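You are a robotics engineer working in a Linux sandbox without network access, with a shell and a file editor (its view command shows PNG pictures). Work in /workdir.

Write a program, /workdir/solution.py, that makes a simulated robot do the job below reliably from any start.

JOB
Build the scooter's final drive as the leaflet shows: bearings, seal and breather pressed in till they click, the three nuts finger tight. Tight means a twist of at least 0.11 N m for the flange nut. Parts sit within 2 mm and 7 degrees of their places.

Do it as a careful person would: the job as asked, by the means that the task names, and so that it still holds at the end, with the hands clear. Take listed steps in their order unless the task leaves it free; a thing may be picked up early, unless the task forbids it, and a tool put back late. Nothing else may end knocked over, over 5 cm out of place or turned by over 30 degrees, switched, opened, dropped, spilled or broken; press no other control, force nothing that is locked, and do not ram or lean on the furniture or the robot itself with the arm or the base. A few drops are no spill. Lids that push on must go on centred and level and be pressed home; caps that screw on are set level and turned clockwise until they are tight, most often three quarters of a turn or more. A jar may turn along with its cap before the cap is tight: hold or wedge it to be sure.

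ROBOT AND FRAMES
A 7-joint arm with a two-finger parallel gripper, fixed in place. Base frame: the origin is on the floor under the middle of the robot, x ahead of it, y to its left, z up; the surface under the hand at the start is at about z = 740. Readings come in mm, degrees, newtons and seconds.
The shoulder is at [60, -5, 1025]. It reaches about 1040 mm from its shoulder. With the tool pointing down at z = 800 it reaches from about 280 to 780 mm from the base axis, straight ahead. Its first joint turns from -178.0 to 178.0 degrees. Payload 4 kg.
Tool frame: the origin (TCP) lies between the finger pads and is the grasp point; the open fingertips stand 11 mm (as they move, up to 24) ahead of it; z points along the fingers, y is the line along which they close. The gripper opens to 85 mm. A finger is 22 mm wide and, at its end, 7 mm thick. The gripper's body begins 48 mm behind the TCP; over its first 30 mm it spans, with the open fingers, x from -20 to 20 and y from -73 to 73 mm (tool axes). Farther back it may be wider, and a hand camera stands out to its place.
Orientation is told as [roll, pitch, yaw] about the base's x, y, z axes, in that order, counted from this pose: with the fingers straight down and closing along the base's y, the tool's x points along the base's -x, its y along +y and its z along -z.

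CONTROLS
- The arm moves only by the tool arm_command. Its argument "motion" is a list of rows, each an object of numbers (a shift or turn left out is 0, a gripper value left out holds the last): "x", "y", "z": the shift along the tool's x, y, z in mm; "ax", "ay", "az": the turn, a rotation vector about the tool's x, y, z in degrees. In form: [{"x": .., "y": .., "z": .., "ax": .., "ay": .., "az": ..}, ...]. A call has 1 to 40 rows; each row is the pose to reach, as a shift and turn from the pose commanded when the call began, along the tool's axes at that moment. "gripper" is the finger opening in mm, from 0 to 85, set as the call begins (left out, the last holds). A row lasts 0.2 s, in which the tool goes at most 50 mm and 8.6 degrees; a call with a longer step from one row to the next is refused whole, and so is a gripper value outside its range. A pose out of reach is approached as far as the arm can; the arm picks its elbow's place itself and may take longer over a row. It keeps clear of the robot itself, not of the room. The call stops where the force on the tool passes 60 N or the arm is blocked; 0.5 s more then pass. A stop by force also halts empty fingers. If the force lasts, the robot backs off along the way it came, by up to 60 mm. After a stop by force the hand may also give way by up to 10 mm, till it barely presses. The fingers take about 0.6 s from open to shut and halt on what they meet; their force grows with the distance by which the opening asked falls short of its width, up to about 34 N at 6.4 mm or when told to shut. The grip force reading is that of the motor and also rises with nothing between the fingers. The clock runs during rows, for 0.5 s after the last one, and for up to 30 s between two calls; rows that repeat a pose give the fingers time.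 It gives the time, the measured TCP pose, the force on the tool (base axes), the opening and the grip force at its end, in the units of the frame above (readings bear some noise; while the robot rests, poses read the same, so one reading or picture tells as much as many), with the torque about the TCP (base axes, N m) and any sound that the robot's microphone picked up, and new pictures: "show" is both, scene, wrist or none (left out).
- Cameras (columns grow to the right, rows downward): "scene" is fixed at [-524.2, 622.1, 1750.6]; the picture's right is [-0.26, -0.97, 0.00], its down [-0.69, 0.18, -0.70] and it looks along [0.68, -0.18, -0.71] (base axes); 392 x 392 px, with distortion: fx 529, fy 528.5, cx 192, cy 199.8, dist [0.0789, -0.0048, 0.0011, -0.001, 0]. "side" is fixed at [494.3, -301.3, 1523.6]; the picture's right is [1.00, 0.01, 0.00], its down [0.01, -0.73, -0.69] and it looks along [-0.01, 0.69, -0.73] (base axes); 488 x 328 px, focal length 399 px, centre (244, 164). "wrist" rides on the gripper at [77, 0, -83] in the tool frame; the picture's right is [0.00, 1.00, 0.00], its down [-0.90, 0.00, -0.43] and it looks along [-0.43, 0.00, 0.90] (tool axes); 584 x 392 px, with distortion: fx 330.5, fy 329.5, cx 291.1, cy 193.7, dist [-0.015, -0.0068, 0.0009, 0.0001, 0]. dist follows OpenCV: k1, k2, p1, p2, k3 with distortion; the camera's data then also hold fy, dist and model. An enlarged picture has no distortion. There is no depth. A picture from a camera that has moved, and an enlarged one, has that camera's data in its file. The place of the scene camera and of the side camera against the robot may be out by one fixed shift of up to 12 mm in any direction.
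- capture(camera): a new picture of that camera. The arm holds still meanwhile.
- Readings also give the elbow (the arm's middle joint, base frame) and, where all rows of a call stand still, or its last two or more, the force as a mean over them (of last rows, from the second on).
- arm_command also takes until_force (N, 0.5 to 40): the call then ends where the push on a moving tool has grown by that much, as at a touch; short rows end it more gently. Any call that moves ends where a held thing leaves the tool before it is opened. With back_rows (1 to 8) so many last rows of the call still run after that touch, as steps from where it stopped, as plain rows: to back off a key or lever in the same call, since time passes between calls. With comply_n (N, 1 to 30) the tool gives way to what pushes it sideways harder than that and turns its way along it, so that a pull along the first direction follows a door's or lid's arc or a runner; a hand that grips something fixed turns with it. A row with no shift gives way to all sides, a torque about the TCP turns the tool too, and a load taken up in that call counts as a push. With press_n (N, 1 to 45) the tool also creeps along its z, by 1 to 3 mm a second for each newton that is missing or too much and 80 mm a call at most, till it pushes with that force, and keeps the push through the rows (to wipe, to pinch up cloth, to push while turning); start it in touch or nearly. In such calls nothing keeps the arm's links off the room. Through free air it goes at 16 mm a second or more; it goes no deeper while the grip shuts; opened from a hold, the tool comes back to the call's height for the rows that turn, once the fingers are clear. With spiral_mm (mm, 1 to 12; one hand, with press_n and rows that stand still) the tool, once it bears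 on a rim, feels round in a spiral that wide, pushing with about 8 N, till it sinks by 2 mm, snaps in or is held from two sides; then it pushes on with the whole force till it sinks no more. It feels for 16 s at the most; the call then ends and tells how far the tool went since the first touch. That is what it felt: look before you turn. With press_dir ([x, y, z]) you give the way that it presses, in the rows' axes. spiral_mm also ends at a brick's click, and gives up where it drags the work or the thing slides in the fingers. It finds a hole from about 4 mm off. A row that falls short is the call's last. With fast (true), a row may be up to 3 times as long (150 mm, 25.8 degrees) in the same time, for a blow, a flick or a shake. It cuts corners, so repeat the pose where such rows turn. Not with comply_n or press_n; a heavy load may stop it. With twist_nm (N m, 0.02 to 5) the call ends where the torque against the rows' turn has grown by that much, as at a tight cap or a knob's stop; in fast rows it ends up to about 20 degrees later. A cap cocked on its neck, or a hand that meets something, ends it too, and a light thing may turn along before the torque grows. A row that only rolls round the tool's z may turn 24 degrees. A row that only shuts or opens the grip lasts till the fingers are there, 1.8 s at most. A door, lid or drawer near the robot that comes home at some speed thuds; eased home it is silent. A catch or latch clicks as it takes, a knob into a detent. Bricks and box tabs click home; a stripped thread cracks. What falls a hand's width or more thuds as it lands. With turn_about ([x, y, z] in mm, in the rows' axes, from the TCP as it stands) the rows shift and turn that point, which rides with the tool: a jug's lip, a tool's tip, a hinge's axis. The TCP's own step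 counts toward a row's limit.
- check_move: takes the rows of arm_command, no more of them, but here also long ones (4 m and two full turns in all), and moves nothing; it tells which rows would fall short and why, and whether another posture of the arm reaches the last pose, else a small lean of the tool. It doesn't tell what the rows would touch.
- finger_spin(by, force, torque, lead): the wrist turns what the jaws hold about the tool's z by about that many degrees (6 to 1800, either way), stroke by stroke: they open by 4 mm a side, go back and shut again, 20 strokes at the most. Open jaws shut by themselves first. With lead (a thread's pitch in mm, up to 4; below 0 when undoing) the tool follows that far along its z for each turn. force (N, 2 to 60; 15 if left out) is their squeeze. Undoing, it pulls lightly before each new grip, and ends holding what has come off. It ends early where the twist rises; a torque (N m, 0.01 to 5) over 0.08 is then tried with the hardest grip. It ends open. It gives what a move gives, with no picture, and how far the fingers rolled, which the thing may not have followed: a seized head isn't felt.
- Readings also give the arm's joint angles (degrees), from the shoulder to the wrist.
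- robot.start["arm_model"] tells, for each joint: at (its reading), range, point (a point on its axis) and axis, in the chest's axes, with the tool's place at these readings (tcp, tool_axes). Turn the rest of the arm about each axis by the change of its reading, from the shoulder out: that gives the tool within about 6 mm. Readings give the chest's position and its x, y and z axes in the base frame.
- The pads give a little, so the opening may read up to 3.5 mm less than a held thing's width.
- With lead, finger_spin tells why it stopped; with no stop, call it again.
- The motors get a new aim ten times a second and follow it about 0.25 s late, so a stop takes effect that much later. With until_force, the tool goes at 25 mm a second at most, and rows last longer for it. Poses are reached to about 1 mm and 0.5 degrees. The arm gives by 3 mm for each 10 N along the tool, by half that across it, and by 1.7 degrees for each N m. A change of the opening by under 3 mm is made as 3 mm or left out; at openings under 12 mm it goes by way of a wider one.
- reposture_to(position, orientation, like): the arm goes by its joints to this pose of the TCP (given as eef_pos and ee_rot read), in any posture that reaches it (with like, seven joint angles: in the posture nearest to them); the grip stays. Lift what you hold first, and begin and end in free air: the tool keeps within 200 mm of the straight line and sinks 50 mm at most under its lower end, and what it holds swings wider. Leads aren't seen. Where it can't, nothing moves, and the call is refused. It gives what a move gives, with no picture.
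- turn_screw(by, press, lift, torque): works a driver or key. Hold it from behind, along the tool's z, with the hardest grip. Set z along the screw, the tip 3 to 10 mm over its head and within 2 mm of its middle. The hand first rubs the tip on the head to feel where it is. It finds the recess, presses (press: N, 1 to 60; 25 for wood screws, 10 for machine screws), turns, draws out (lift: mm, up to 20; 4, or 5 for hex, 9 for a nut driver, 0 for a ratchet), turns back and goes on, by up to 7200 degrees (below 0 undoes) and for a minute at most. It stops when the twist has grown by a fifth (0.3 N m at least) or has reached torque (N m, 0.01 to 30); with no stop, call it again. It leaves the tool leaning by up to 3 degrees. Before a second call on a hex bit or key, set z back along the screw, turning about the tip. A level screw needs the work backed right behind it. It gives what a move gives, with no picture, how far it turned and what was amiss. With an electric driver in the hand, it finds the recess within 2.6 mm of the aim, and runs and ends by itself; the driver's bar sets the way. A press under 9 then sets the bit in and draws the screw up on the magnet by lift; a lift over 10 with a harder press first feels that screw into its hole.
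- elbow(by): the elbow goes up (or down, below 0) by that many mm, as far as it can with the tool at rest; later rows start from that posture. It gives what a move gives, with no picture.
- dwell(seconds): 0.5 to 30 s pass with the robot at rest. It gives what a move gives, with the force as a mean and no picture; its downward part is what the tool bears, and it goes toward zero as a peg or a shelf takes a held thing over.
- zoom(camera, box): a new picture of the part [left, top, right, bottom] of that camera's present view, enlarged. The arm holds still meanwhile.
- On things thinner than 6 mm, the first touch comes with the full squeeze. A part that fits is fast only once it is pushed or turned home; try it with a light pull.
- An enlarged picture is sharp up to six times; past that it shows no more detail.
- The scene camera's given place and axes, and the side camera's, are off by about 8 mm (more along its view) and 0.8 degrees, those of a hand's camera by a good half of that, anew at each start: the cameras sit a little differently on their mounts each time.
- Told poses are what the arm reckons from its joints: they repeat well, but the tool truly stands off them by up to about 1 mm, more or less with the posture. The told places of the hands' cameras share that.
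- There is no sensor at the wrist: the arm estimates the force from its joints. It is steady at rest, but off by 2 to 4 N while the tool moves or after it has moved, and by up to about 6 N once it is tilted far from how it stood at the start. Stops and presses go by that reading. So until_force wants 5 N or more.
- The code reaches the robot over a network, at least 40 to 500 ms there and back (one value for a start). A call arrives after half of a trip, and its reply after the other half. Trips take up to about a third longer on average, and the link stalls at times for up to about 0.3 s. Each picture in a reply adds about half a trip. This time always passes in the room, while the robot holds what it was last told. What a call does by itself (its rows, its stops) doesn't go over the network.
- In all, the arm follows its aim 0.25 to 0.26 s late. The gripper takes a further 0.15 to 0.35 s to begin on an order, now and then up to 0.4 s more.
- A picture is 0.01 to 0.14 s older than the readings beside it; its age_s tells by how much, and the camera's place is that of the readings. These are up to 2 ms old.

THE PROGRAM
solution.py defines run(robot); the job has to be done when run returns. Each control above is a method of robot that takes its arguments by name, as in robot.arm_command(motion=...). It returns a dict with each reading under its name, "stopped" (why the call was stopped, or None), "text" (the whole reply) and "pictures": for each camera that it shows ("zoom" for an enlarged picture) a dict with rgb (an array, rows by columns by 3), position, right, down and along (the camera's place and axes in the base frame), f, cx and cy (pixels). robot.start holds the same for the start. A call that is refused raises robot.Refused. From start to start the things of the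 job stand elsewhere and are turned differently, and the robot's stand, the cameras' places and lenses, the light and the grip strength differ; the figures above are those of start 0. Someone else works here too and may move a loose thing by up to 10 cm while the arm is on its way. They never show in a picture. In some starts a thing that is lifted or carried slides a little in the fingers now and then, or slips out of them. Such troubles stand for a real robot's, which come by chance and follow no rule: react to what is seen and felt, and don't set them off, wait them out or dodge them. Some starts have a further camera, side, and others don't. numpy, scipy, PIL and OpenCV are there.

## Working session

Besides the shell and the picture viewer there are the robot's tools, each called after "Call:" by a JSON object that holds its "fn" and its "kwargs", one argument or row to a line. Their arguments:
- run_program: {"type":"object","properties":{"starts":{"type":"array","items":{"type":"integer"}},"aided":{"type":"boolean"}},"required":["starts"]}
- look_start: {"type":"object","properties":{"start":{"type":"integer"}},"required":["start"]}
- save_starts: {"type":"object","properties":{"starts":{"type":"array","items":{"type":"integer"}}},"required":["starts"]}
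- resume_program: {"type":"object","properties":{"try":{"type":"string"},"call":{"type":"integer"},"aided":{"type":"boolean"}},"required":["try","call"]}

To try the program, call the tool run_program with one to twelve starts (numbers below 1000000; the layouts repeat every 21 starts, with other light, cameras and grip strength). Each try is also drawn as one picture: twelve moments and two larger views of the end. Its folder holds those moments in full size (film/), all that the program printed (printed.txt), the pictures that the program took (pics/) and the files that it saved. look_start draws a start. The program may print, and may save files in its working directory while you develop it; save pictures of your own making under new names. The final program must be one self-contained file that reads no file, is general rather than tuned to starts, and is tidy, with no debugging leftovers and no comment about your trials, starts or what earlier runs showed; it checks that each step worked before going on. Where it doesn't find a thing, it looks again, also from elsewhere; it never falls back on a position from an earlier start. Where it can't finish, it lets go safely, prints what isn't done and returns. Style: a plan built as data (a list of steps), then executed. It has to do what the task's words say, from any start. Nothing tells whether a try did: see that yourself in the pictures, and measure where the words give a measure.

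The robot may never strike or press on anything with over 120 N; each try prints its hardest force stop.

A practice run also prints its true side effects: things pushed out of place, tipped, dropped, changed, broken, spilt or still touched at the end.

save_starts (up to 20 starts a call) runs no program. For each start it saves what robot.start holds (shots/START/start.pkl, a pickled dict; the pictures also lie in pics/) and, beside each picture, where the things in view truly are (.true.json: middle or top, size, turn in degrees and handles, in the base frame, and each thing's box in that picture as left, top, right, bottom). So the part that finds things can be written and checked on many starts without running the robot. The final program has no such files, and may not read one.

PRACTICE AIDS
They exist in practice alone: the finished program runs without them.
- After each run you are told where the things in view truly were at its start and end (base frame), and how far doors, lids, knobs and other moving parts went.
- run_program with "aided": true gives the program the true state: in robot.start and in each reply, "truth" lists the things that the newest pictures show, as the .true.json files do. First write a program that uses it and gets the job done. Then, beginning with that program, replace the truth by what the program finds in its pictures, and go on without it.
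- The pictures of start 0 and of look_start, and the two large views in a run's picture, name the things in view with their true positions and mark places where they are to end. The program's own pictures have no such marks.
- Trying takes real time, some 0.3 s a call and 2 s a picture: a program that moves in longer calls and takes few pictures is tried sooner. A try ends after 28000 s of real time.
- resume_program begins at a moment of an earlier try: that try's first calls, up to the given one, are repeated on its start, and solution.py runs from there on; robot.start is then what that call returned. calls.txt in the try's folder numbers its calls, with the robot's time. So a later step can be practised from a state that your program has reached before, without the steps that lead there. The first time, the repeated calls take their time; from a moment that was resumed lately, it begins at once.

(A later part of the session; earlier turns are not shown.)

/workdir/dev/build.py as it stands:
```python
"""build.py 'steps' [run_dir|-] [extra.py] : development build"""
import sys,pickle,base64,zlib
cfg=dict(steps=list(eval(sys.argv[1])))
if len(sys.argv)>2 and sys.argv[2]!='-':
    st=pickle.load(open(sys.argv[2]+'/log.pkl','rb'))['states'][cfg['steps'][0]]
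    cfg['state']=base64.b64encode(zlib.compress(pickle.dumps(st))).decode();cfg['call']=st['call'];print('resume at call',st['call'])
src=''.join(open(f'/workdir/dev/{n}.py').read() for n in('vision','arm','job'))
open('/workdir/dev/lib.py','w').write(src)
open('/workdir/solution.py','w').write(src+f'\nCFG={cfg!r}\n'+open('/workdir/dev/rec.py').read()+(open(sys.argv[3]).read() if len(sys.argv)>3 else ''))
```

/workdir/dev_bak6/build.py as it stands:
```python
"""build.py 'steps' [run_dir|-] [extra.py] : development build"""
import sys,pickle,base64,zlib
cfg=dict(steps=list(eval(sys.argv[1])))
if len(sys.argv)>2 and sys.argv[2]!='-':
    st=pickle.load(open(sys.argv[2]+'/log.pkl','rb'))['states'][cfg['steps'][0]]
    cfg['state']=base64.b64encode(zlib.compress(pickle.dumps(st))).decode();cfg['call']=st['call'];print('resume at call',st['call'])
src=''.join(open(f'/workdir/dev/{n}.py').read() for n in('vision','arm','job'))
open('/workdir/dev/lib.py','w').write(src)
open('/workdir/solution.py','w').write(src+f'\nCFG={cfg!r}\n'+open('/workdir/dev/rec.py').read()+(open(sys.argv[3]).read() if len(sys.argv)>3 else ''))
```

```bash
cd /workdir; sed -n 1,420p dev/vision.py
```

```text
import itertools
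from contextlib import suppress
from dataclasses import dataclass

import cv2
import numpy as np
from numpy.linalg import inv, norm
from scipy.ndimage import gaussian_filter
from scipy.optimize import minimize
from scipy.spatial.transform import Rotation

# ---------------------------------------------------------------- poses (4 x 4, mm, degrees)

UP = np.array([0.0, 0.0, 1.0])
FINGERS_DOWN = np.diag([-1.0, 1.0, -1.0, 1.0])


def pose_of(position=(0, 0, 0), yaw=0.0, pitch=0.0, roll=0.0):
    pose = np.eye(4)
    pose[:3, :3] = Rotation.from_euler("xyz", [roll, pitch, yaw], degrees=True).as_matrix()
    pose[:3, 3] = position
    return pose


def hand_pose(position, yaw, pitch=0.0, roll=0.0):
    return pose_of(position, yaw, pitch, roll) @ FINGERS_DOWN


def hand_angles(pose):
    """Yaw, pitch and roll of the hand."""
    return Rotation.from_matrix((pose @ FINGERS_DOWN)[:3, :3]).as_euler("xyz", degrees=True)[::-1]


def apply(pose, points):
    return np.asarray(points, float) @ pose[:3, :3].T + pose[:3, 3]


def shifted(pose, shift):
    return pose_of(shift) @ pose


def nudged(pose, step):
    """The pose shifted by step[:3] and turned about its own origin by step[3:], in outer axes."""
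    out = shifted(pose, step[:3])
    out[:3, :3] = Rotation.from_rotvec(step[3:], degrees=True).as_matrix() @ pose[:3, :3]
    return out


def halfway(first, second):
    turn = Rotation.from_matrix(second[:3, :3] @ first[:3, :3].T).as_rotvec(degrees=True)
    return nudged(first, np.append(second[:3, 3] - first[:3, 3], turn) / 2)


def yaw_of(pose):
    return np.degrees(np.arctan2(pose[1, 0], pose[0, 0]))


def tilt_of(pose):
    return np.degrees(np.arccos(np.clip(pose[2, 2], -1, 1)))


def wrap(angle, period=360.0):
    return (angle + period / 2) % period - period / 2


def heading(angle):
    angle = np.radians(angle)
    return np.stack([np.cos(angle), np.sin(angle), 0 * angle], -1)


def unit(vectors):
    return vectors / np.maximum(norm(vectors, axis=-1, keepdims=True), 1e-9)


# ---------------------------------------------------------------- what the parts look like
# An edge is a row (point, tangent); a solid is an upright tube (x, y, inner r, outer r, foot, top).

def loop(corners, z, spacing=2.0):
    """Edge points along a closed polygon at height z."""
    corners = np.asarray(corners, float)[:, :2]
    sides = np.roll(corners, -1, 0) - corners
    ends = np.cumsum(norm(sides, axis=1))
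    count = max(20, int(ends[-1] / spacing))
    way = (np.arange(count) + 0.5) * ends[-1] / count
    side = np.searchsorted(ends, way)
    along = unit(sides[side])
    points = corners[side] + sides[side] - along * (ends[side] - way)[:, None]
    return np.column_stack([points, np.full(count, z), along, np.zeros(count)])


def ring(radius, z, centre=(0, 0)):
    return loop(radius * heading(np.arange(0, 360, 2.0))[:, :2] + centre, z)


def teeth(count, z):
    """The outline of a module 2 gear with a tooth on its x axis."""
    flank = [(-2.5, 1.9), (-1.0, 1.72), (0.0, 1.42), (1.0, 1.0), (2.0, 0.45)]
    if count < 20:
        flank = [(-2.5, 1.3), (-1.0, 1.5), (0.0, 1.42), (1.0, 1.05), (2.0, 0.4)]
    profile = [(r, -w) for r, w in flank] + flank[::-1]
    return loop([(count + r) * heading(360 * k / count + np.degrees(w / (count + r)))
                 for k in range(count) for r, w in profile], z, 1.3)


SHAFT_X = {"input": -42.0, "counter": -2.0, "output": 42.0}
STUDS = [(-74.0, 0.0), (64.0, 41.0), (64.0, -41.0)]
DOWEL_HOLES = [(-24.0, 37.0), (10.0, -43.0)]
NIPPLE = (-36.0, 0.0)
LOBES = np.array([(-42.0, 28.0), (-2.0, 40.5), (42.0, 44.0)])
NORMALS = heading(np.arange(0, 360, 2.0))[:, :2]
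SUPPORT = NORMALS[:, :1] * LOBES[:, 0] + LOBES[:, 1]


def housing(inset, z, spacing=2.5):
    """The outline shared by case, gasket and cover, drawn in by inset."""
    lobe = LOBES[SUPPORT.argmax(1)]
    return loop(NORMALS * (lobe[:, 1:] - inset) + lobe[:, :1] * (1, 0), z, spacing)


def depth_in_housing(edges):
    return (SUPPORT.max(1) - edges[:, :2] @ NORMALS.T).min(1)


def flange(z, insets, stud_lug, dowel_lug):
    """Housing outlines with the five lugs on them."""
    lugs = [(c, stud_lug) for c in STUDS] + [(c, dowel_lug) for c in DOWEL_HOLES]
    band = np.vstack([housing(inset, z) for inset in insets])
    free = np.all([norm(band[:, :2] - c, axis=1) > r for c, r in lugs], 0)
    bows = np.vstack([ring(r, z, c) for c, r in lugs])
    return np.vstack([band[free], bows[depth_in_housing(bows) < insets[0]]])


def tubes(*sections, at=((0, 0),)):
    return [(*centre, *section) for centre in at for section in sections]


def within(points, solids):
    """Which points are inside one of the solids."""
    off, z = norm(points[:, None, :2] - solids[:, :2], axis=2), points[:, 2:]
    return ((off >= solids[:, 2]) & (off < solids[:, 3]) & (z > solids[:, 4]) & (z < solids[:, 5])).any(1)


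def blocked(points, eye, solids):
    """Which points are hidden from the eye by upright solids."""
    if not len(solids) or not len(points):
        return np.zeros(len(points), bool)
    sight = unit(eye - points)
    sight[:, 2] = np.copysign(np.maximum(abs(sight[:, 2]), 0.01), sight[:, 2])
    ways = (np.array([solids[:, 4].min(), solids[:, 5].max()]) - points[:, 2:]) / sight[:, 2:]
    swept = np.vstack([points[:, :2], points[:, :2] + sight[:, :2] * np.maximum(ways.max(1), 0)[:, None]])
    solids = solids[((solids[:, :2] + solids[:, 3:4] > swept.min(0))
                     & (solids[:, :2] - solids[:, 3:4] < swept.max(0))).all(1)]
    foot, top = ((solids[:, level] - points[:, 2:]) / sight[:, 2:] for level in (4, 5))
    enter, leave = np.maximum(np.minimum(foot, top), 0.55), np.maximum(foot, top)
    start, slope = points[:, None, :2] - solids[:, :2], sight[:, None, :2]
    nearest = -(start * slope).sum(2) / np.maximum((slope * slope).sum(2), 1e-9)
    first, last, least = (norm(start + slope * way[..., None], axis=2)
                          for way in (enter, leave, np.clip(nearest, enter, leave)))
    return ((leave > enter) & (least < solids[:, 3] - 0.05)
            & (np.maximum(first, last) > solids[:, 2] + 0.05)).any(1)


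class Shape:
    """Sharp edges, solids, smooth barrels (solids seen by their outline) and a patch of colour.

    period is the turn after which the shape looks the same again, 0 for a round one."""

    def __init__(self, edges, solids, colour, patch, barrels=(), period=0.0, usual=0.9):
        self.edges = np.vstack(edges)
        self.barrels = np.array(barrels, float).reshape(-1, 6)
        self.solids = np.vstack([np.array(solids, float).reshape(-1, 6), self.barrels])
        self.colour, self.patch, self.period, self.usual = colour, patch[:, :3], period, usual
        self.height = self.solids[:, 5].max()
        self.radius = (norm(self.solids[:, :2], axis=1) + self.solids[:, 3]).max()
        skin = np.vstack([self.edges[:, :3]] + [
            radius * heading(np.arange(0, 360, min(90, 170 / radius))) + (x, y, z)
            for x, y, _, radius, foot, top in self.solids for z in np.arange(top, foot, -10)])
        self.skin = skin[np.unique(np.round(skin / 3), axis=0, return_index=True)[1]]

    def solids_at(self, pose):
        out = self.solids.copy()
        middle = apply(pose, np.column_stack([out[:, :2], out[:, 4:].mean(1)]))
        out[:, 4:] += (middle[:, 2] - out[:, 4:].mean(1))[:, None]
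        out[:, :2] = middle[:, :2]
        return out

    def outline(self, pose, eye):
        """Points and tangents of the edges that face the eye."""
        eye = apply(inv(pose), eye)
        edges = [self.edges]
        for x, y, _, radius, foot, top in self.barrels:
            sight = eye[:2] - (x, y)
            if norm(sight) > 2.5 * radius:
                z = np.arange(foot + 1, top - 0.5, 2.0)
                for sign in (1, -1):
                    angle = np.degrees(np.arctan2(sight[1], sight[0])
                                       + sign * np.arccos(radius / norm(sight)))
                    points = radius * heading(angle) + (x, y, 0) + np.outer(z, UP)
                    edges.append(np.hstack([points, np.tile(UP, (len(z), 1))]))
        edges = np.vstack(edges)
        edges = edges[~blocked(edges[:, :3], eye, self.solids)]
        return apply(pose, edges[:, :3]), edges[:, 3:] @ pose[:3, :3].T


def gear(count, hub, colour):
    return Shape([teeth(count, 10), ring(count - 6.15, 10), ring(11.4, hub - 0.3), ring(8.65, hub),
                  ring(7.65, hub - 1)],
                 tubes((count - 6.15, count - 2.5, 0, 10), (count - 2.5, count + 2, 0, 0.1),
                       (7.65, count - 2.5, 0, 7), (7.65, 11.4, 0, hub - 1)),
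                 colour, ring(count - 4.3, 10), period=360 / count, usual=0.75)


def lugs(stud, dowel):
    return tubes(stud, at=STUDS) + tubes(dowel, at=DOWEL_HOLES)


def slab(inset, foot, top):
    return [(x, 0, 0, np.interp(x, *LOBES.T) - inset, foot, top) for x in np.linspace(-42, 42, 9)]


def leaflet():
    """An A3 board that leans back along x from its foot."""
    slant = pose_of((0, 0, 5), pitch=-60)
    border = loop([(0, -210), (0, 210), (297, 210), (297, -210)], 0, 6)
    border = np.hstack([apply(slant, border[:, :3]), border[:, 3:] @ slant[:3, :3].T])
    shape = Shape([border], tubes((0, 1, 0, 1), at=[(0, 210)]), "steel", border, period=360)
    shape.skin = apply(slant, np.stack(np.meshgrid(range(0, 300, 8), range(-210, 211, 10), 0), -1).reshape(-1, 3))
    return shape


SEATS = [(x, 0.0) for x in SHAFT_X.values()]
SHAPES = {
    "leaflet": leaflet(),
    "case": Shape(
        [flange(28, (0, 6), 10, 8.5), loop([(-100, -65), (100, -65), (100, 65), (-100, 65)], 11.2, 6)]
        + [ring(r, 23.1, c) for c in SEATS for r in (17.65, 19.9)]
        + [ring(4.25, 28, c) for c in DOWEL_HOLES] + [ring(3, 86, c) for c in STUDS],
        tubes((0, 3, 11, 28), at=housing(3, 0, 5)[:, :2]) + tubes((17.65, 19.9, 11, 23.1), at=SEATS)
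        + lugs((0, 10, 11, 28), (4.25, 8.5, 11, 28)) + slab(0, 11, 16),
        "steel", housing(3, 28), barrels=tubes((0, 4, 28, 85), at=STUDS), period=360),
    "bearing": Shape(
        [ring(17.45, 10.1), ring(17.45, 1.2), ring(14.6, 10.8), ring(10.3, 10.8), ring(7.7, 10.4)],
        tubes((7.7, 17.45, 0, 10.1), (8.5, 16.5, 0, 11)), "warm", ring(12.5, 10.6)),
    "countershaft": Shape(
        [teeth(12, 24.5), ring(5.35, 50.5), ring(7.35, 48.5)],
        tubes((0, 7.35, 0, 12), (0, 10, 12, 24.5), (0, 5.35, 48.5, 50.5)), "dark", ring(3, 50.5),
        barrels=tubes((0, 7.35, 24.5, 48.5)), period=30, usual=0.55),
    "output shaft": Shape(
        [ring(9.5, 13), ring(5.35, 80.5), ring(7.35, 78.5), ring(7.35, 13)],
        tubes((0, 7.35, 0, 10.5), (0, 9.5, 10.5, 13), (0, 5.35, 78.5, 80.5)), "steel", ring(3, 80.5),
        barrels=tubes((0, 7.35, 13, 78.5)), usual=0.75),
    "input shaft": Shape(
        [teeth(12, 35), ring(5.35, 50), ring(7.35, 48)],
        tubes((0, 7.35, 0, 10), (0, 9.25, 10, 22), (0, 10, 22, 35), (0, 5.35, 48, 50)),
        "warm", ring(3, 50), barrels=tubes((0, 7.35, 35, 48)), period=30, usual=0.65),
    "large gear": gear(32, 20, "dark"),
    "small gear": gear(28, 16, "steel"),
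    "collar": Shape(
        [ring(10.95, 8.5), ring(10.95, 0.5), ring(8.32, 9), ring(7.7, 8.2), ring(7.7, 0.8)],
        tubes((7.7, 10.95, 0, 8.2), (8.32, 10.5, 0, 9)), "warm", ring(9.7, 9)),
    "washer": Shape(
        [ring(13.9, 1.8), ring(7.7, 2)], tubes((7.7, 13.9, 0, 2)), "steel", ring(11, 2)),
    "dowel": Shape(
        [ring(2.8, 22), ring(4, 20.7), ring(4, 1.2)], tubes((0, 2.8, 0, 22)), "steel", ring(1.3, 22),
        barrels=tubes((0, 4, 1, 20.7)), usual=0.75),
    "gasket": Shape(
        [flange(1.5, (0, 6), 10, 8.5)] + [ring(4.8, 1.5, c) for c in STUDS + DOWEL_HOLES],
        tubes((0, 3, 0, 1.5), at=housing(3, 0, 5)[:, :2]) + lugs((4.8, 10, 0, 1.5), (4.8, 8.5, 0, 1.5)),
        "green", housing(3, 1.5), period=360),
    "cover": Shape(
        [flange(42.5, (2,), 9.5, 0), ring(9.5, 60), ring(11, 58.5), ring(17.8, 45.6, SEATS[2]),
         ring(15.05, 45.8, SEATS[2]), ring(7.85, 42.3, SEATS[2]), ring(3.8, 50.3, NIPPLE)]
        + [ring(4.7, 42.5, c) for c in STUDS],
        slab(2, 0, 42.5) + slab(0, 0, 12) + lugs((4.7, 9.5, 0, 42.5), (4.5, 8.5, 0, 12))
        + tubes((0, 11, 42.5, 58.5), (0, 9.5, 42.5, 60)) + tubes((0, 3.8, 42.5, 50.3), at=[NIPPLE])
        + tubes((14.3, 17.8, 42.5, 45.6), at=SEATS[2:]),
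        "steel", housing(9, 42.5), period=360),
    "nut": Shape(
        [loop(8 * heading(np.arange(0, 360, 60)), 11.9, 1.2), ring(4.4, 12), ring(9, 1.5)],
        tubes((4.4, 7.2, 0, 12), (4.4, 9, 0, 1.5)), "warm", ring(5.8, 12), period=60),
    "stud": Shape(
        [ring(2.8, 14), ring(4, 12.8)], tubes((0, 2.8, 0, 14)), "steel", ring(1.3, 14),
        barrels=tubes((0, 4, 0, 12.8))),
    "seal": Shape(
        [ring(14, 7.2), ring(13.9, 0.5), ring(8.7, 8), ring(7.6, 6.9), ring(7.6, 1)],
        tubes((7.6, 14, 0, 6.9), (8.7, 13.5, 0, 8)), "black", ring(11.2, 8)),
    "breather": Shape(
        [ring(5.5, 15), ring(7.5, 13), ring(7.5, 0.3)], tubes((0, 5.5, 0, 15)), "red", ring(3, 15),
        barrels=tubes((0, 7.5, 0, 13))),
}


class Lathed(Shape):
    """A round part as it shows from any side: rings (radius, z) on a stack of tubes.

    It is sought as its rough self; each variant is a turn that the rough search can't tell."""

    def __init__(self, rings, *sections, two_faced=False, usual=0.9):
        height = sum(sections[0][2:]) if two_faced else max(z for _, z in rings)
        edges = [ring(*each) for each in rings] + [ring(radius, height - z) for radius, z in rings if two_faced]
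        super().__init__(edges, [], None, edges[0], barrels=tubes(*sections), usual=usual)
        self.two_faced, self.middle, self.size = two_faced, height / 2 * UP, max(self.radius, height / 2)
        grid = np.stack(np.meshgrid(*[np.linspace(-self.size, self.size, 25)] * 3), -1).reshape(-1, 3) + self.middle
        self.body = grid[within(grid, self.solids)]
        self.body = self.body[::len(self.body) // 1000 + 1]
        self.tipping_angle = np.degrees(np.arctan2(sections[0][1], self.body[:, 2].mean()))
        self.rough, self.variants = self, [np.eye(4)]
        if self.size > 3 * sections[0][1]:
            self.variants = [pose_of(self.middle, 0, flip + pitch, roll) @ pose_of(-self.middle)
                             for flip in (0, 180) for pitch in (0, -7, 7) for roll in (0, -7, 7)]


class Toothed(Lathed):
    """A gear from any side. It is sought as a disc, then tried either way up and at several turns."""

    def __init__(self, count, hub):
        super().__init__([(count - 6.15, 10), (11.4, hub - 0.3), (8.65, hub), (7.9, 0)],
                         (count - 6.15, count + 1.5, 0, 10), (7.9, count - 6.15, 0, 7), (7.9, 11.4, 7, hub - 0.3),
                         usual=0.6)
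        self.edges = np.vstack([self.edges, teeth(count, 0), teeth(count, 10)])
        self.rough = Lathed([(count, 0), (7.9, 0)], (7.9, count, 0, 10), two_faced=True)
        self.variants = [pose_of(5 * UP, 360 / count * turn / 5, pitch) @ pose_of(-5 * UP)
                         for pitch in (0, 180) for turn in range(5)]


TUMBLED = {
    "bearing": Lathed([(17.45, 0.6), (14.6, 0.3), (10.3, 0.3), (7.7, 0.6)], (7.7, 17.45, 0.6, 10.4), two_faced=True),
    "seal": Lathed([(14, 0.5), (7.9, 0.5)], (7.9, 14, 0.5, 7.5), two_faced=True),
    "collar": Lathed([(10.95, 0.4), (7.9, 0.4)], (7.9, 10.95, 0.4, 8.6), two_faced=True),
    "washer": Lathed([(13.9, 0), (7.7, 0)], (7.7, 13.9, 0, 2), two_faced=True),
    "dowel": Lathed([(2.8, 0), (4, 1.2)], (0, 4, 1.2, 20.8), two_faced=True),
    "large gear": Toothed(32, 20),
    "small gear": Toothed(28, 16),
    "countershaft": Lathed([(5.35, 0), (7.35, 2), (7.35, 48.5), (5.35, 50.5)],
                           (0, 7.35, 2, 12), (0, 13.7, 12, 24.5), (0, 7.35, 24.5, 48.5), usual=0.7),
    "output shaft": Lathed([(5.35, 0), (7.35, 2), (9.5, 10.5), (9.5, 13), (7.35, 78.5), (5.35, 80.5)],
                           (0, 7.35, 2, 10.5), (0, 9.5, 10.5, 13), (0, 7.35, 13, 78.5), usual=0.8),
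    "input shaft": Lathed([(5.35, 0), (7.35, 2), (9.25, 10), (7.35, 48), (5.35, 50)],
                          (0, 7.35, 2, 10), (0, 9.25, 10, 22), (0, 13.7, 22, 35), (0, 7.35, 35, 48), usual=0.7),
    "nut": Lathed([(9, 0), (9, 1.5), (7.5, 12), (4.4, 12), (4.4, 0)], (4.4, 9, 0, 1.5), (4.4, 7.5, 1.5, 12)),
    "breather": Lathed([(7.5, 0), (4, 0), (7.5, 13), (5.5, 15)], (0, 7.5, 0, 13)),
}

# ---------------------------------------------------------------- the hand and its camera

MOUNT = np.array([[0, -0.9026, -0.4305, 77], [1, 0, 0, 0], [0, -0.4305, 0.9026, -84], [0, 0, 0, 1]])


def tip_reach(opening):
    """How far the fingertips stand ahead of the TCP."""
    return float(np.interp(opening, [0, 20, 30, 40, 60, 85], [24, 24, 23.6, 22.6, 18.6, 11]))


def finger_boxes(opening):
    """Boxes round the pad, its backing and the links of the finger on the tool's +y side."""
    inner, tip = opening / 2, tip_reach(opening)
    return np.array([[(-11, inner, tip - 38), (11, inner + 7.5, tip)],
                     [(-11, inner + 7, tip - 45), (11, inner + 15, tip - 8)],
                     [(-19, inner + 6, -48), (19, min(inner + 40, 73), tip - 38)]], float)


def edge_field(image, blur):
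    """Doubled-angle edge direction at each pixel; its length goes to 1 on a clear edge."""
    smooth = cv2.GaussianBlur(image, (0, 0), blur)
    gx, gy = (cv2.Sobel(smooth, -1, *order, scale=0.125) for order in ((1, 0), (0, 1)))
    xx, yy, xy = (gx * gx).sum(2), (gy * gy).sum(2), (gx * gy).sum(2)
    floor = max(4 * float(np.median(xx + yy)), (2.5 / blur) ** 2)
    return np.dstack([xx - yy, 2 * xy]) / (xx + yy + floor)[..., None]


def doubled(tangents):
    """What edge_field reads on an edge with these image tangents."""
    x, y = unit(tangents).T
    return np.stack([y * y - x * x, -2 * x * y], 1)


def sample(image, pixels):
    pixels = np.asarray(pixels, np.float32)
    return cv2.remap(image, pixels[..., 0], pixels[..., 1], cv2.INTER_LINEAR)


def tinted(samples, colour):
    """Which of the RGB samples are of that colour."""
    hue, saturation, value = cv2.cvtColor(np.float32(samples).reshape(1, -1, 3), cv2.COLOR_RGB2HSV)[0].T
    hue = wrap(hue)
    return {"warm": (saturation > 0.22) & (hue > 12) & (hue < 65),
            "red": (saturation > 0.35) & (hue > -25) & (hue < 14),
            "green": (saturation > 0.18) & (hue > 80) & (hue < 170),
            "steel": (saturation < 0.25) & (value > 90),
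            "blue": (saturation > 0.3) & (hue < -120) & (hue > -165),
            "dark": (saturation < 0.3) & (value < 215),
            "black": (saturation < 0.3) & (value < 150)}[colour]


def colour_cells(colours):
    """Indices into a table of colours that is fine in tint and coarse in brightness."""
    red, green, blue = np.moveaxis(np.log(colours + 12), -1, 0)
    return tuple(np.clip(axis, 0, 47).astype(int)
                 for axis in (20 * (red - green) + 16, 20 * (blue - green) + 30, 3.5 * green))


def likeness_table(own, views):
    """For each colour, from 0 to 1, how much more common it is among a part's own than in the pictures."""
    shares = []
    for colours in (own[~tinted(own, "blue")], np.vstack([view.smooth.reshape(-1, 3)[::7] for view in views])):
        counts = np.zeros((48, 48, 48), np.float32)
        np.add.at(counts, colour_cells(colours), 1 / len(colours))
        shares.append(gaussian_filter(counts, 0.8))
    return shares[0] / (shares[0] + 2 * shares[1] + 1e-5)


class View:
    """An undistorted picture of the hand camera, with the poses at which it was taken."""

    def __init__(self, picture, opening, correction):
        axes = np.column_stack([picture[key] for key in ("right", "down", "along")])
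        self.told = pose_of(picture["position"])
        self.told[:3, :3] = Rotation.from_matrix(axes).as_matrix()
        self.hand = self.told @ inv(MOUNT)
        self.camera = self.told @ correction
```

```bash
cd /workdir; sed -n 420,820p dev/vision.py
```

```text
        self.camera = self.told @ correction
        self.focal, self.centre = picture["f"], np.array([picture["cx"], picture["cy"]])
        self.image = np.asarray(picture["rgb"], np.float32)
        self.smooth = cv2.GaussianBlur(self.image, (0, 0), 0.9)
        self.fingers = [box * (1, side, 1) for box in finger_boxes(opening) for side in (1, -1)]
        self.solids = np.zeros((0, 6))
        self.explained = np.zeros(self.image.shape[:2], np.uint8)
        self.likeness, self.fields = None, {}

    @property
    def eye(self):
        return self.camera[:3, 3]

    def project(self, points):
        local = (points - self.eye) @ self.camera[:3, :3]
        return local[..., :2] / np.maximum(local[..., 2:], 1) * self.focal + self.centre

    def scale(self, point):
        """Pixels per mm at a point."""
        return self.focal / max((point - self.eye) @ self.camera[:3, 2], 1)

    def field(self, blur):
        blur = max(0.8, round(blur * 2) / 2)
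        if blur not in self.fields:
            self.fields[blur] = edge_field(self.image, blur)
        return self.fields[blur]

    def shows(self, points):
        """Which points are in the picture, and behind neither the fingers nor the known solids."""
        pixels = self.project(points)
        clear = ((pixels > 3) & (pixels < np.array(self.image.shape[1::-1]) - 4)).all(1)
        to_hand = inv(self.hand)
        local = apply(to_hand, points)
        sight = apply(to_hand, self.eye) - local + 1e-9
        for box in self.fingers:
            crossings = (box[:, None] - local) / sight
            enter, leave = crossings.min(0).max(1), crossings.max(0).min(1)
            clear &= (enter > leave) | (leave < 0)
        clear[clear] = self.explained[tuple(np.int32(pixels[clear] + 0.5).T[::-1])] == 0
        return clear & ~blocked(points, self.eye, self.solids)

    def attune(self, table, parts):
        """Prepare a search: rate the colours, and leave out what the known parts hide or account for."""
        self.likeness = table[colour_cells(self.smooth)]
        self.solids = np.vstack([part.solids for part in parts])
        for part, (points, tangents) in [(part, self.outline(part.shape, part.pose)) for part in parts]:
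            strokes = np.int32(self.project(points[:, None] + tangents[:, None] * [[-1.3], [1.3]]) + 0.5)
            cv2.polylines(self.explained, list(strokes), False, 1, max(2, round(1.8 * self.scale(part.point))))

    def read(self, layer, points):
        """What a layer of the picture holds at those of the points that show."""
        return sample(layer, self.project(points)[None])[0][self.shows(points)]

    def ground(self, z, pitch):
        """Corner and size, in cells of that pitch, of the patch of a level plane that is in view."""
        corners = np.array([(0, 0), (0, 1), (1, 0), (1, 1)]) * self.image.shape[1::-1]
        rays = np.column_stack([(corners - self.centre) / self.focal, np.ones(4)]) @ self.camera[:3, :3].T
        spots = self.eye[:2] + np.clip(rays[:, :2] / -rays[:, 2:] * (self.eye[2] - z), -330, 330)
        return spots.min(0), tuple(int(n) for n in np.ptp(spots, axis=0) / pitch + 1)

    def plan(self, z, origin, size, pitch):
        """The two channels of the edge field as seen from straight above the plane at height z."""
        lens = np.array([[self.focal, 0, self.centre[0]], [0, self.focal, self.centre[1]], [0, 0, 1]])
        cells = np.column_stack([pitch * np.eye(3)[:, :2], np.array([*origin, z]) - self.eye])
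        free = np.full(self.image.shape[:2], 255, np.uint8)
        for box in self.fingers:
            corners = np.stack(np.meshgrid(*box.T), -1).reshape(-1, 3)
            cv2.fillConvexPoly(free, cv2.convexHull(self.project(apply(self.hand, corners)).astype(np.int32)), 0)
        blur = 0.35 * pitch * self.focal / (self.eye[2] - z)
        image, free = (cv2.warpPerspective(layer, lens @ self.camera[:3, :3].T @ cells, size,
                                           flags=cv2.INTER_LINEAR | cv2.WARP_INVERSE_MAP)
                       for layer in (cv2.GaussianBlur(self.image, (0, 0), blur), free))
        return cv2.split(edge_field(image, 0.7) * (cv2.erode(free, np.ones((5, 5))) > 250)[..., None])

    def has_colour(self, shape, pose):
        """Whether the shape's patch shows in its colour."""
        patch = apply(pose, shape.patch)
        around = apply(pose, ring(shape.radius + 6, 0)[:, :3])
        seen = [points[self.shows(points)] for points in (patch, around)]
        if min(map(len, seen)) < 4:
            return False
        inside, outside = (np.median(sample(self.smooth, self.project(points)[None])[0], 0) for points in seen)
        return tinted(inside, shape.colour)[0] and (shape.colour != "steel" or inside[0] > 1.1 * outside[0])

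    def share(self, shape, pose):
        """How much of the shape's outline is in view."""
        return self.shows(shape.outline(pose, self.eye)[0]).mean()

    def outline(self, shape, pose):
        points, tangents = shape.outline(pose, self.eye)
        shown = self.shows(points)
        return points[shown], tangents[shown]

    def match(self, shape, pose, shifts=np.zeros((1, 3)), blur=0.3, most=1000):
        """How well the shape's edges lie on the picture's, from 0 to 1, for each shift of it."""
        points, tangents = self.outline(shape, pose)
        if len(points) < 12:
            return np.zeros(len(shifts))
        every = len(points) // most + 1
        points, tangents = points[::every], tangents[::every]
        wanted = doubled(self.project(points + 0.1 * tangents) - self.project(points))
        field = self.field(blur * self.scale(pose[:3, 3]))
        return (sample(field, self.project(points + shifts[:, None])) * wanted).sum(2).mean(1)

    def edge_gaps(self, shape, pose, reach):
        """Outline points, their normals across the line of sight, and the way to the nearest edge."""
        points, tangents = self.outline(shape, pose)
        if len(points) < 12:
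            return np.zeros((0, 3)), np.zeros((0, 3)), np.zeros(0)
        normals = unit(np.cross(tangents, points - self.eye))
        step = 0.5 / self.scale(points.mean(0))
        reach = max(reach, 4 * step)
        ways = np.arange(-reach - 2 * step, reach + 2.5 * step, step)
        across = points[:, None] + normals[:, None] * ways[:, None]
        profile = sum(sample(self.smooth, self.project(across + tangents[:, None] * step * k))
                      for k in (-2, 0, 2)) / 3
        slope, ways = norm(profile[:, 2:] - profile[:, :-2], axis=2), ways[2:-2]
        before, here, after = slope[:, :-2], slope[:, 1:-1], slope[:, 2:]
        worth = np.minimum(here, 14) * np.exp(-(ways / reach) ** 2) * (here >= before) * (here > after)
        best = np.arange(len(points)), worth.argmax(1)
        bend = np.minimum(before[best] - 2 * here[best] + after[best], -1e-6)
        gaps = ways[best[1]] + step * 0.5 * (before[best] - after[best]) / bend
        found = worth[best] > 1.5
        return points[found], normals[found], gaps[found]


def scan(view, shape, pose, reach, turn=0.0, axes=np.eye(3)[:2], step=0.5):
    """The best match of the shape within reach (mm, along two axes) and turn (degrees) of a pose."""
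    step = max(step, reach / 24)
    ticks = np.arange(-round(reach / step), round(reach / step) + 1) * step
    shifts = np.stack(np.meshgrid(ticks, ticks), -1).reshape(-1, 2) @ axes
    turn, notch = min(turn, shape.period / 2), np.degrees(1.3 * step / shape.radius)
    best = (-1.0, pose)
    for angle in np.linspace(-turn, turn, 2 * int(np.ceil(turn / notch)) + 1):
        turned = pose @ pose_of(yaw=angle)
        scores = view.match(shape, turned, shifts, 0.6 * step, 250)
        if scores.max() > best[0]:
            best = scores.max(), shifted(turned, shifts[scores.argmax()])
    return best[1]


def best_of(views, shape, poses, blur=0.3):
    return max(poses, key=lambda pose: sum(view.match(shape, pose, blur=blur)[0] for view in views))


def leverage(points, normals, pivot):
    """How far each point goes along its normal for a shift and a turn (degrees) about the pivot."""
    return np.hstack([normals, np.radians(np.cross(points - pivot, normals))])


def robust_step(rows, gaps, reach, drift, spread):
    """The step that closes the gaps, outliers aside, while drift + step stays within spread."""
    hold = (0.6 / np.maximum(spread, 1e-4)) ** 2
    step = np.zeros(len(spread))
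    for _ in range(8):
        weights = 1 / (1 + ((gaps - rows @ step) / max(reach / 4, 0.1)) ** 2)
        step = np.linalg.solve(rows.T @ (rows * weights[:, None]) + np.diag(hold),
                               rows.T @ (weights * gaps) - hold * drift)
    return step


def fit(views, shape, pose, spread, axes=np.eye(3), reaches=(1.2, 0.8, 0.5, 0.4)):
    """Draw the shape onto the pictures' edges; spread is how far each of six ways may give."""
    frame, drift = np.kron(np.eye(2), axes), np.zeros(6)
    for reach in reaches:
        points, normals, gaps = (np.concatenate(parts) for parts in
                                 zip(*(view.edge_gaps(shape, pose, reach) for view in views)))
        step = robust_step(leverage(points, normals, pose[:3, 3]) @ frame, gaps, reach, drift,
                           np.array(spread, float))
        pose, drift = nudged(pose, frame @ step), drift + step
    return pose


def calibrate(views, pose):
    """The camera's true pose on its mount, and the case's pose, from several views of the case."""
    shape, correction, drift = SHAPES["case"], np.eye(4), np.zeros(12)
    spread = np.array([20, 20, 0.5, 0, 0, 10, 5, 5, 5, 1, 1, 1], float)
    seen = []
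    for view in views:
        starts = [scan(view, shape, shifted(pose, rise * UP), 18, 2, step=1) for rise in range(-18, 19, 6)]
        seen.append(best_of([view], shape, [fit([view], shape, start, (9, 9, 9, 1, 1, 5), reaches=(3, 2, 1, 0.6))
                                            for start in starts]))
    for reach in (None, None, 0.8, 0.5, 0.4):
        rows, gaps = [], []
        for view, alone in zip(views, seen):
            if reach is None:
                view.camera = view.told
                points, normals, gap = view.edge_gaps(shape, alone, 0.6)
                on_edge = points + normals * gap[:, None]
                carry = view.told @ correction @ inv(view.told)
                points, normals = apply(pose @ inv(alone), points), normals @ carry[:3, :3].T
                gap = ((apply(carry, on_edge) - points) * normals).sum(1)
            view.camera = view.told @ correction
            if reach is not None:
                points, normals, gap = view.edge_gaps(shape, pose, reach)
            rows.append(np.hstack([leverage(points, normals, pose[:3, 3]),
                                   -leverage(points, normals, view.eye) @ np.kron(np.eye(2), view.told[:3, :3])]))
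            gaps.append(gap)
        step = robust_step(np.vstack(rows), np.concatenate(gaps), reach or 6, drift, spread)
        pose, correction, drift = nudged(pose, step[:6]), nudged(correction, step[6:]), drift + step
    for view in views:
        view.camera = view.told @ correction
    return correction, pose


def peaks(view, shape, floor, count, taken=()):
    """The poses, anywhere in the picture but on taken ground, at which the shape's top edges fit best."""
    pitch, least_share = (2.5, 0.2) if shape.radius > 50 else (1.0, 0.1)
    origin, size = view.ground(floor, pitch)
    points, tangents = shape.outline(np.eye(4), 1e5 * UP)
    levels = np.round(points[:, 2] / 4)
    layers = [levels == level for level in np.unique(levels)
              if (level or shape.height < 3) and (levels == level).mean() > least_share]
    total = np.sum(layers)
    fields = [view.plan(floor + round(points[layer, 2].mean()), origin, size, pitch) for layer in layers]
    half = int(norm(points[np.any(layers, 0), :2], axis=1).max() / pitch) + 2
    turns = int(np.ceil(np.radians(shape.period) * half / 2.5)) or 1
    best, best_yaw = np.zeros(size[::-1], np.float32), np.zeros(size[::-1])
    for yaw in np.arange(turns) * shape.period / turns:
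        turn, score = pose_of(yaw=yaw), 0
        for layer, field in zip(layers, fields):
            kernel = np.zeros((2 * half + 1, 2 * half + 1, 2), np.float32)
            columns, rows = np.round(apply(turn, points[layer])[:, :2] / pitch + half).astype(int).T
            np.add.at(kernel, (rows, columns), doubled(apply(turn, tangents[layer])[:, :2]) / total)
            score = score + sum(cv2.filter2D(field[k], -1, kernel[..., k], borderType=cv2.BORDER_CONSTANT)
                                for k in (0, 1))
        best_yaw[score > best] = yaw
        best = np.maximum(best, score)
    for x, y, _, radius, _, _ in taken:
        cell = (np.array([x, y]) - origin) / pitch
        cv2.circle(best, (int(cell[0]), int(cell[1])), int((radius + 4) / pitch), 0, -1)
    found, top = [], best.max()
    for _ in range(count):
        _, score, _, (column, row) = cv2.minMaxLoc(best)
        if score < max(0.2, 0.5 * top):
            break
        found.append(pose_of((*(origin + pitch * np.array([column, row])), floor), best_yaw[row, column]))
        cv2.circle(best, (column, row), 8, 0, -1)
    return found


def detect(views, shape, floors, count, taken):
    """Up to count poses of the shape, standing on one of the floors, on which the pictures agree."""
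    tried, found = [], []
    for view in views:
        hits = [pose for pose in peaks(view, shape, floors[0], 12, taken) if view.has_colour(shape, pose)]
        for pose in hits[:count + 1]:
            if any(norm(pose[:2, 3] - other[:2, 3]) < 6 for other in tried):
                continue
            pose = scan(view, shape, pose, 2 + shape.radius / 12, 4, step=0.7 + shape.radius / 150)
            pose = fit([view], shape, pose, (2, 2, 0, 0, 0, 3), reaches=(1.5, 1))
            witnesses = [other for other in views if other.share(shape, pose) > 0.6]
            if not witnesses or np.mean([other.has_colour(shape, pose) for other in witnesses]) < 0.5:
                continue
            sight = view.eye - apply(pose, shape.height * UP)
            choices = [fit(witnesses, shape, shifted(pose, sight / sight[2] * (floor - pose[2, 3])),
                           (2, 2, 0, 0, 0, 3), reaches=(1.5, 1)) for floor in floors]
            scores = [np.mean([other.match(shape, choice)[0] for other in witnesses]) for choice in choices]
            found.append((max(scores), choices[int(np.argmax(scores))]))
            if max(scores) > 0.6:
                tried.append(pose)
    kept = []
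    for score, pose in sorted(found, key=lambda entry: -entry[0]):
        if score > 0.55 * shape.usual and all(norm(pose[:2, 3] - other[:2, 3]) > 15 for other in kept):
            kept.append(pose)
    return kept[:count]


def attitudes(shape, step=18):
    """Poses about the shape's middle that point its axis evenly in all directions."""
    return [pose_of(yaw=yaw, pitch=tilt) @ pose_of(-shape.middle)
            for tilt in range(0, 91 if shape.two_faced else 181, step)
            for yaw in np.linspace(0, 360, max(1, round(360 / step * np.sin(np.radians(tilt)))), endpoint=False)]


def balanced(view, points, tangents):
    """What edge_field should read along an outline, weighted so that no one direction outweighs the rest."""
    steps = view.project(points + 0.1 * tangents) - view.project(points)
    wanted, lengths = doubled(steps), norm(steps, axis=1)
    weights = lengths / (np.maximum(wanted @ wanted.T, 0) ** 2 @ lengths + 1e-9)
    return wanted * (weights / max(weights.sum(), 1e-9))[:, None]


def template(view, shape, pose, shrink):
    """Filters that answer to the shape in a shrunk picture: two for its edges, one for its colour."""
    points, tangents = shape.outline(pose, view.eye)
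    middle = view.project(apply(pose, shape.middle))
    rim, area = (tuple(np.clip(np.round((view.project(each) - middle) * shrink), -13, 13).astype(int).T[::-1] + 13)
                 for each in (points, apply(pose, shape.body)))
    edges, inside = np.zeros((27, 27, 2), np.float32), np.zeros((27, 27), np.float32)
    np.add.at(edges, rim, balanced(view, points, tangents))
    inside[area] = 1
    around = cv2.dilate(inside, np.ones((5, 5))) - inside
    return *cv2.split(edges), inside / inside.sum() - around / around.sum()


def vote(views, shape, centre, half):
    """Scores and poses of the best coarse matches of the shape, turned any way, in the box centre +- half."""
    pitch, turns = shape.size / 9, attitudes(shape)
    grid = np.stack(np.meshgrid(*(np.arange(-side, side + pitch, pitch) for side in half * (1, 1, 0.7))), -1)
    places = centre + grid.reshape(-1, grid.shape[2], 3) / (1, 1, 0.7)
    scenes = []
    for view in views:
        shrink = 1 / (pitch * view.scale(centre))
        pixels = view.project(places) * shrink
        corner = pixels.min((0, 1)) - 14
        image, likeness = (cv2.warpAffine(cv2.GaussianBlur(layer, (0, 0), 0.4 / shrink),
                                          np.column_stack([shrink * np.eye(2), -corner]),
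                                          tuple(int(side) for side in pixels.max((0, 1)) - corner + 14),
                                          borderMode=cv2.BORDER_REPLICATE) for layer in (view.image, view.likeness))
        layers = *cv2.split(edge_field(image, 0.7)), likeness
        scenes.append((view, shrink, layers, (pixels - corner).astype(np.float32)))
    best, which = np.zeros(places.shape[:2], np.float32), np.zeros(places.shape[:2], int)
    for index, turn in enumerate(turns):
        score = 0
        for view, shrink, layers, pixels in scenes:
            kernels = template(view, shape, shifted(turn, centre), shrink)
            score += sample(sum(cv2.filter2D(*pair) for pair in zip(layers, [-1] * 3, kernels)), pixels) / len(views)
        which[score > best] = index
        best = np.maximum(best, score)
    best, which, places, found = best.ravel(), which.ravel(), places.reshape(-1, 3), []
    for _ in range(15):
        top = best.argmax()
        found.append((best[top], shifted(turns[which[top]], places[top])))
        best[norm(places - places[top], axis=1) < 0.4 * shape.size] = 0
    return found


def evidence(views, shape, pose):
    """The balanced match in all pictures together; hidden edges count a little against it."""
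    score = shown = 0.0
    for view in views:
        points, tangents = shape.outline(pose, view.eye)
        wanted = balanced(view, points, tangents) * view.shows(points)[:, None]
        score += (sample(view.field(0.4 * view.scale(pose[:3, 3])), view.project(points)[None])[0] * wanted).sum()
        shown += norm(wanted, axis=1).sum()
    return score / (0.75 * shown + 0.25 * len(views))


def fill(views, shape, pose):
    """The pose close to a rough one in which the shape is best filled with the part's colour."""
    def emptiness(step):
        body = apply(nudged(pose, step), shape.body)
        return -sum(sample(view.likeness, view.project(body)[None]).mean() for view in views)

    simplex = np.eye(7, 6) * np.repeat([shape.size / 5, 15], 3)
    options = {"initial_simplex": simplex, "xatol": 0.3, "fatol": 0.01}
    return nudged(pose, minimize(emptiness, simplex[-1], method="Nelder-Mead", options=options).x)


def sharpen(views, shape, pose):
    """The pose close to a rough one in which the shape fits the pictures best."""
    shifts = np.stack(np.meshgrid(*[np.linspace(-0.1, 0.1, 7) * shape.size] * 3), -1).reshape(-1, 3)
    options = []
    for variant in shape.variants:
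        scores = sum(view.match(shape, pose @ variant, shifts, shape.size / 40, 200) for view in views)
        options.append((scores.max(), shifted(pose @ variant, shifts[scores.argmax()])))
    options.sort(key=lambda option: -option[0])
    return best_of(views, shape, [fit(views, shape, start, (4, 4, 4, 12, 12, 12), reaches=(2, 1.5, 1, 0.7, 0.5))
                                  for _, start in options[:4]], 0.4)


def is_plausible(views, shape, pose, floor, solids):
    """Whether a part could lie so: over the floor, outside the solids, and where its colour shows."""
    body = apply(pose, shape.body)
    if within(body[::5], solids).mean() > 0.25 or apply(pose, shape.skin)[:, 2].min() < floor - 0.3 * shape.size:
        return False
    likeness = np.concatenate([view.read(view.likeness, body[::5]) for view in views])
    return len(likeness) > len(body) / 5 and likeness.mean() > 0.35


def boxes_round(point, shape, floor, solids):
    """Centres and half sides of boxes that hold the places near the point where a part can come to rest."""
    for x, y in point[:2] + list(itertools.product((-80, 0, 80), repeat=2)):
        near = norm(solids[:, :2] - (x, y), axis=1) < 60 + solids[:, 3]
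        highest = min(solids[near, 5].max(initial=floor), floor + 75) + shape.size
        for z in np.arange(floor + 22, highest + 22, 44):
            yield np.array([x, y, z]), np.array([40, 40, 22])


def find_tumbled(views, shape, boxes, floor, solids):
    """The likeliest poses of a part that lies any way up with its middle in one of the boxes."""
    guesses = [guess for box in boxes for guess in vote(views, shape.rough, *box)]
    poses = [pose for _, pose in sorted(guesses, key=lambda guess: -guess[0])
             if is_plausible(views, shape.rough, pose, floor, solids)]
    poses = [fill(views, shape.rough, pose) for pose in poses[:5]] + poses
    for count in (24, 6, 4):
        tried, poses = [sharpen(views, shape, pose) for pose in poses[:count]], []
        for pose in sorted(tried, key=lambda pose: -evidence(views, shape, pose)):
            if (all(norm(apply(pose, shape.middle) - apply(other, shape.middle)) > 3 for other in poses)
                    and is_plausible(views, shape, pose, floor, solids)):
                poses.append(pose)
    return poses


def levelled(shape, pose):
    """The same attitude, told with the y axis level and a two-faced part the right way up."""
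    x, y, z = pose[:3, 2] * (np.copysign(1, pose[2, 2]) if shape.two_faced else 1)
    angles = np.degrees([np.arctan2(y, x), np.arctan2(np.hypot(x, y), z)])
    return pose_of(apply(pose, shape.middle), *angles) @ pose_of(-shape.middle)
```

```bash
cd /workdir; rm -rf dev_bak7; mkdir dev_bak7; cp dev/*.py dev_bak7/; python3 dev/build.py "range(0,19)" && python3 dev/lint.py dev/lib.py
```

```text
undefined set()
unused ['run']
Lathed {'solids', 'radius'}
long lines [] lines 1924
```

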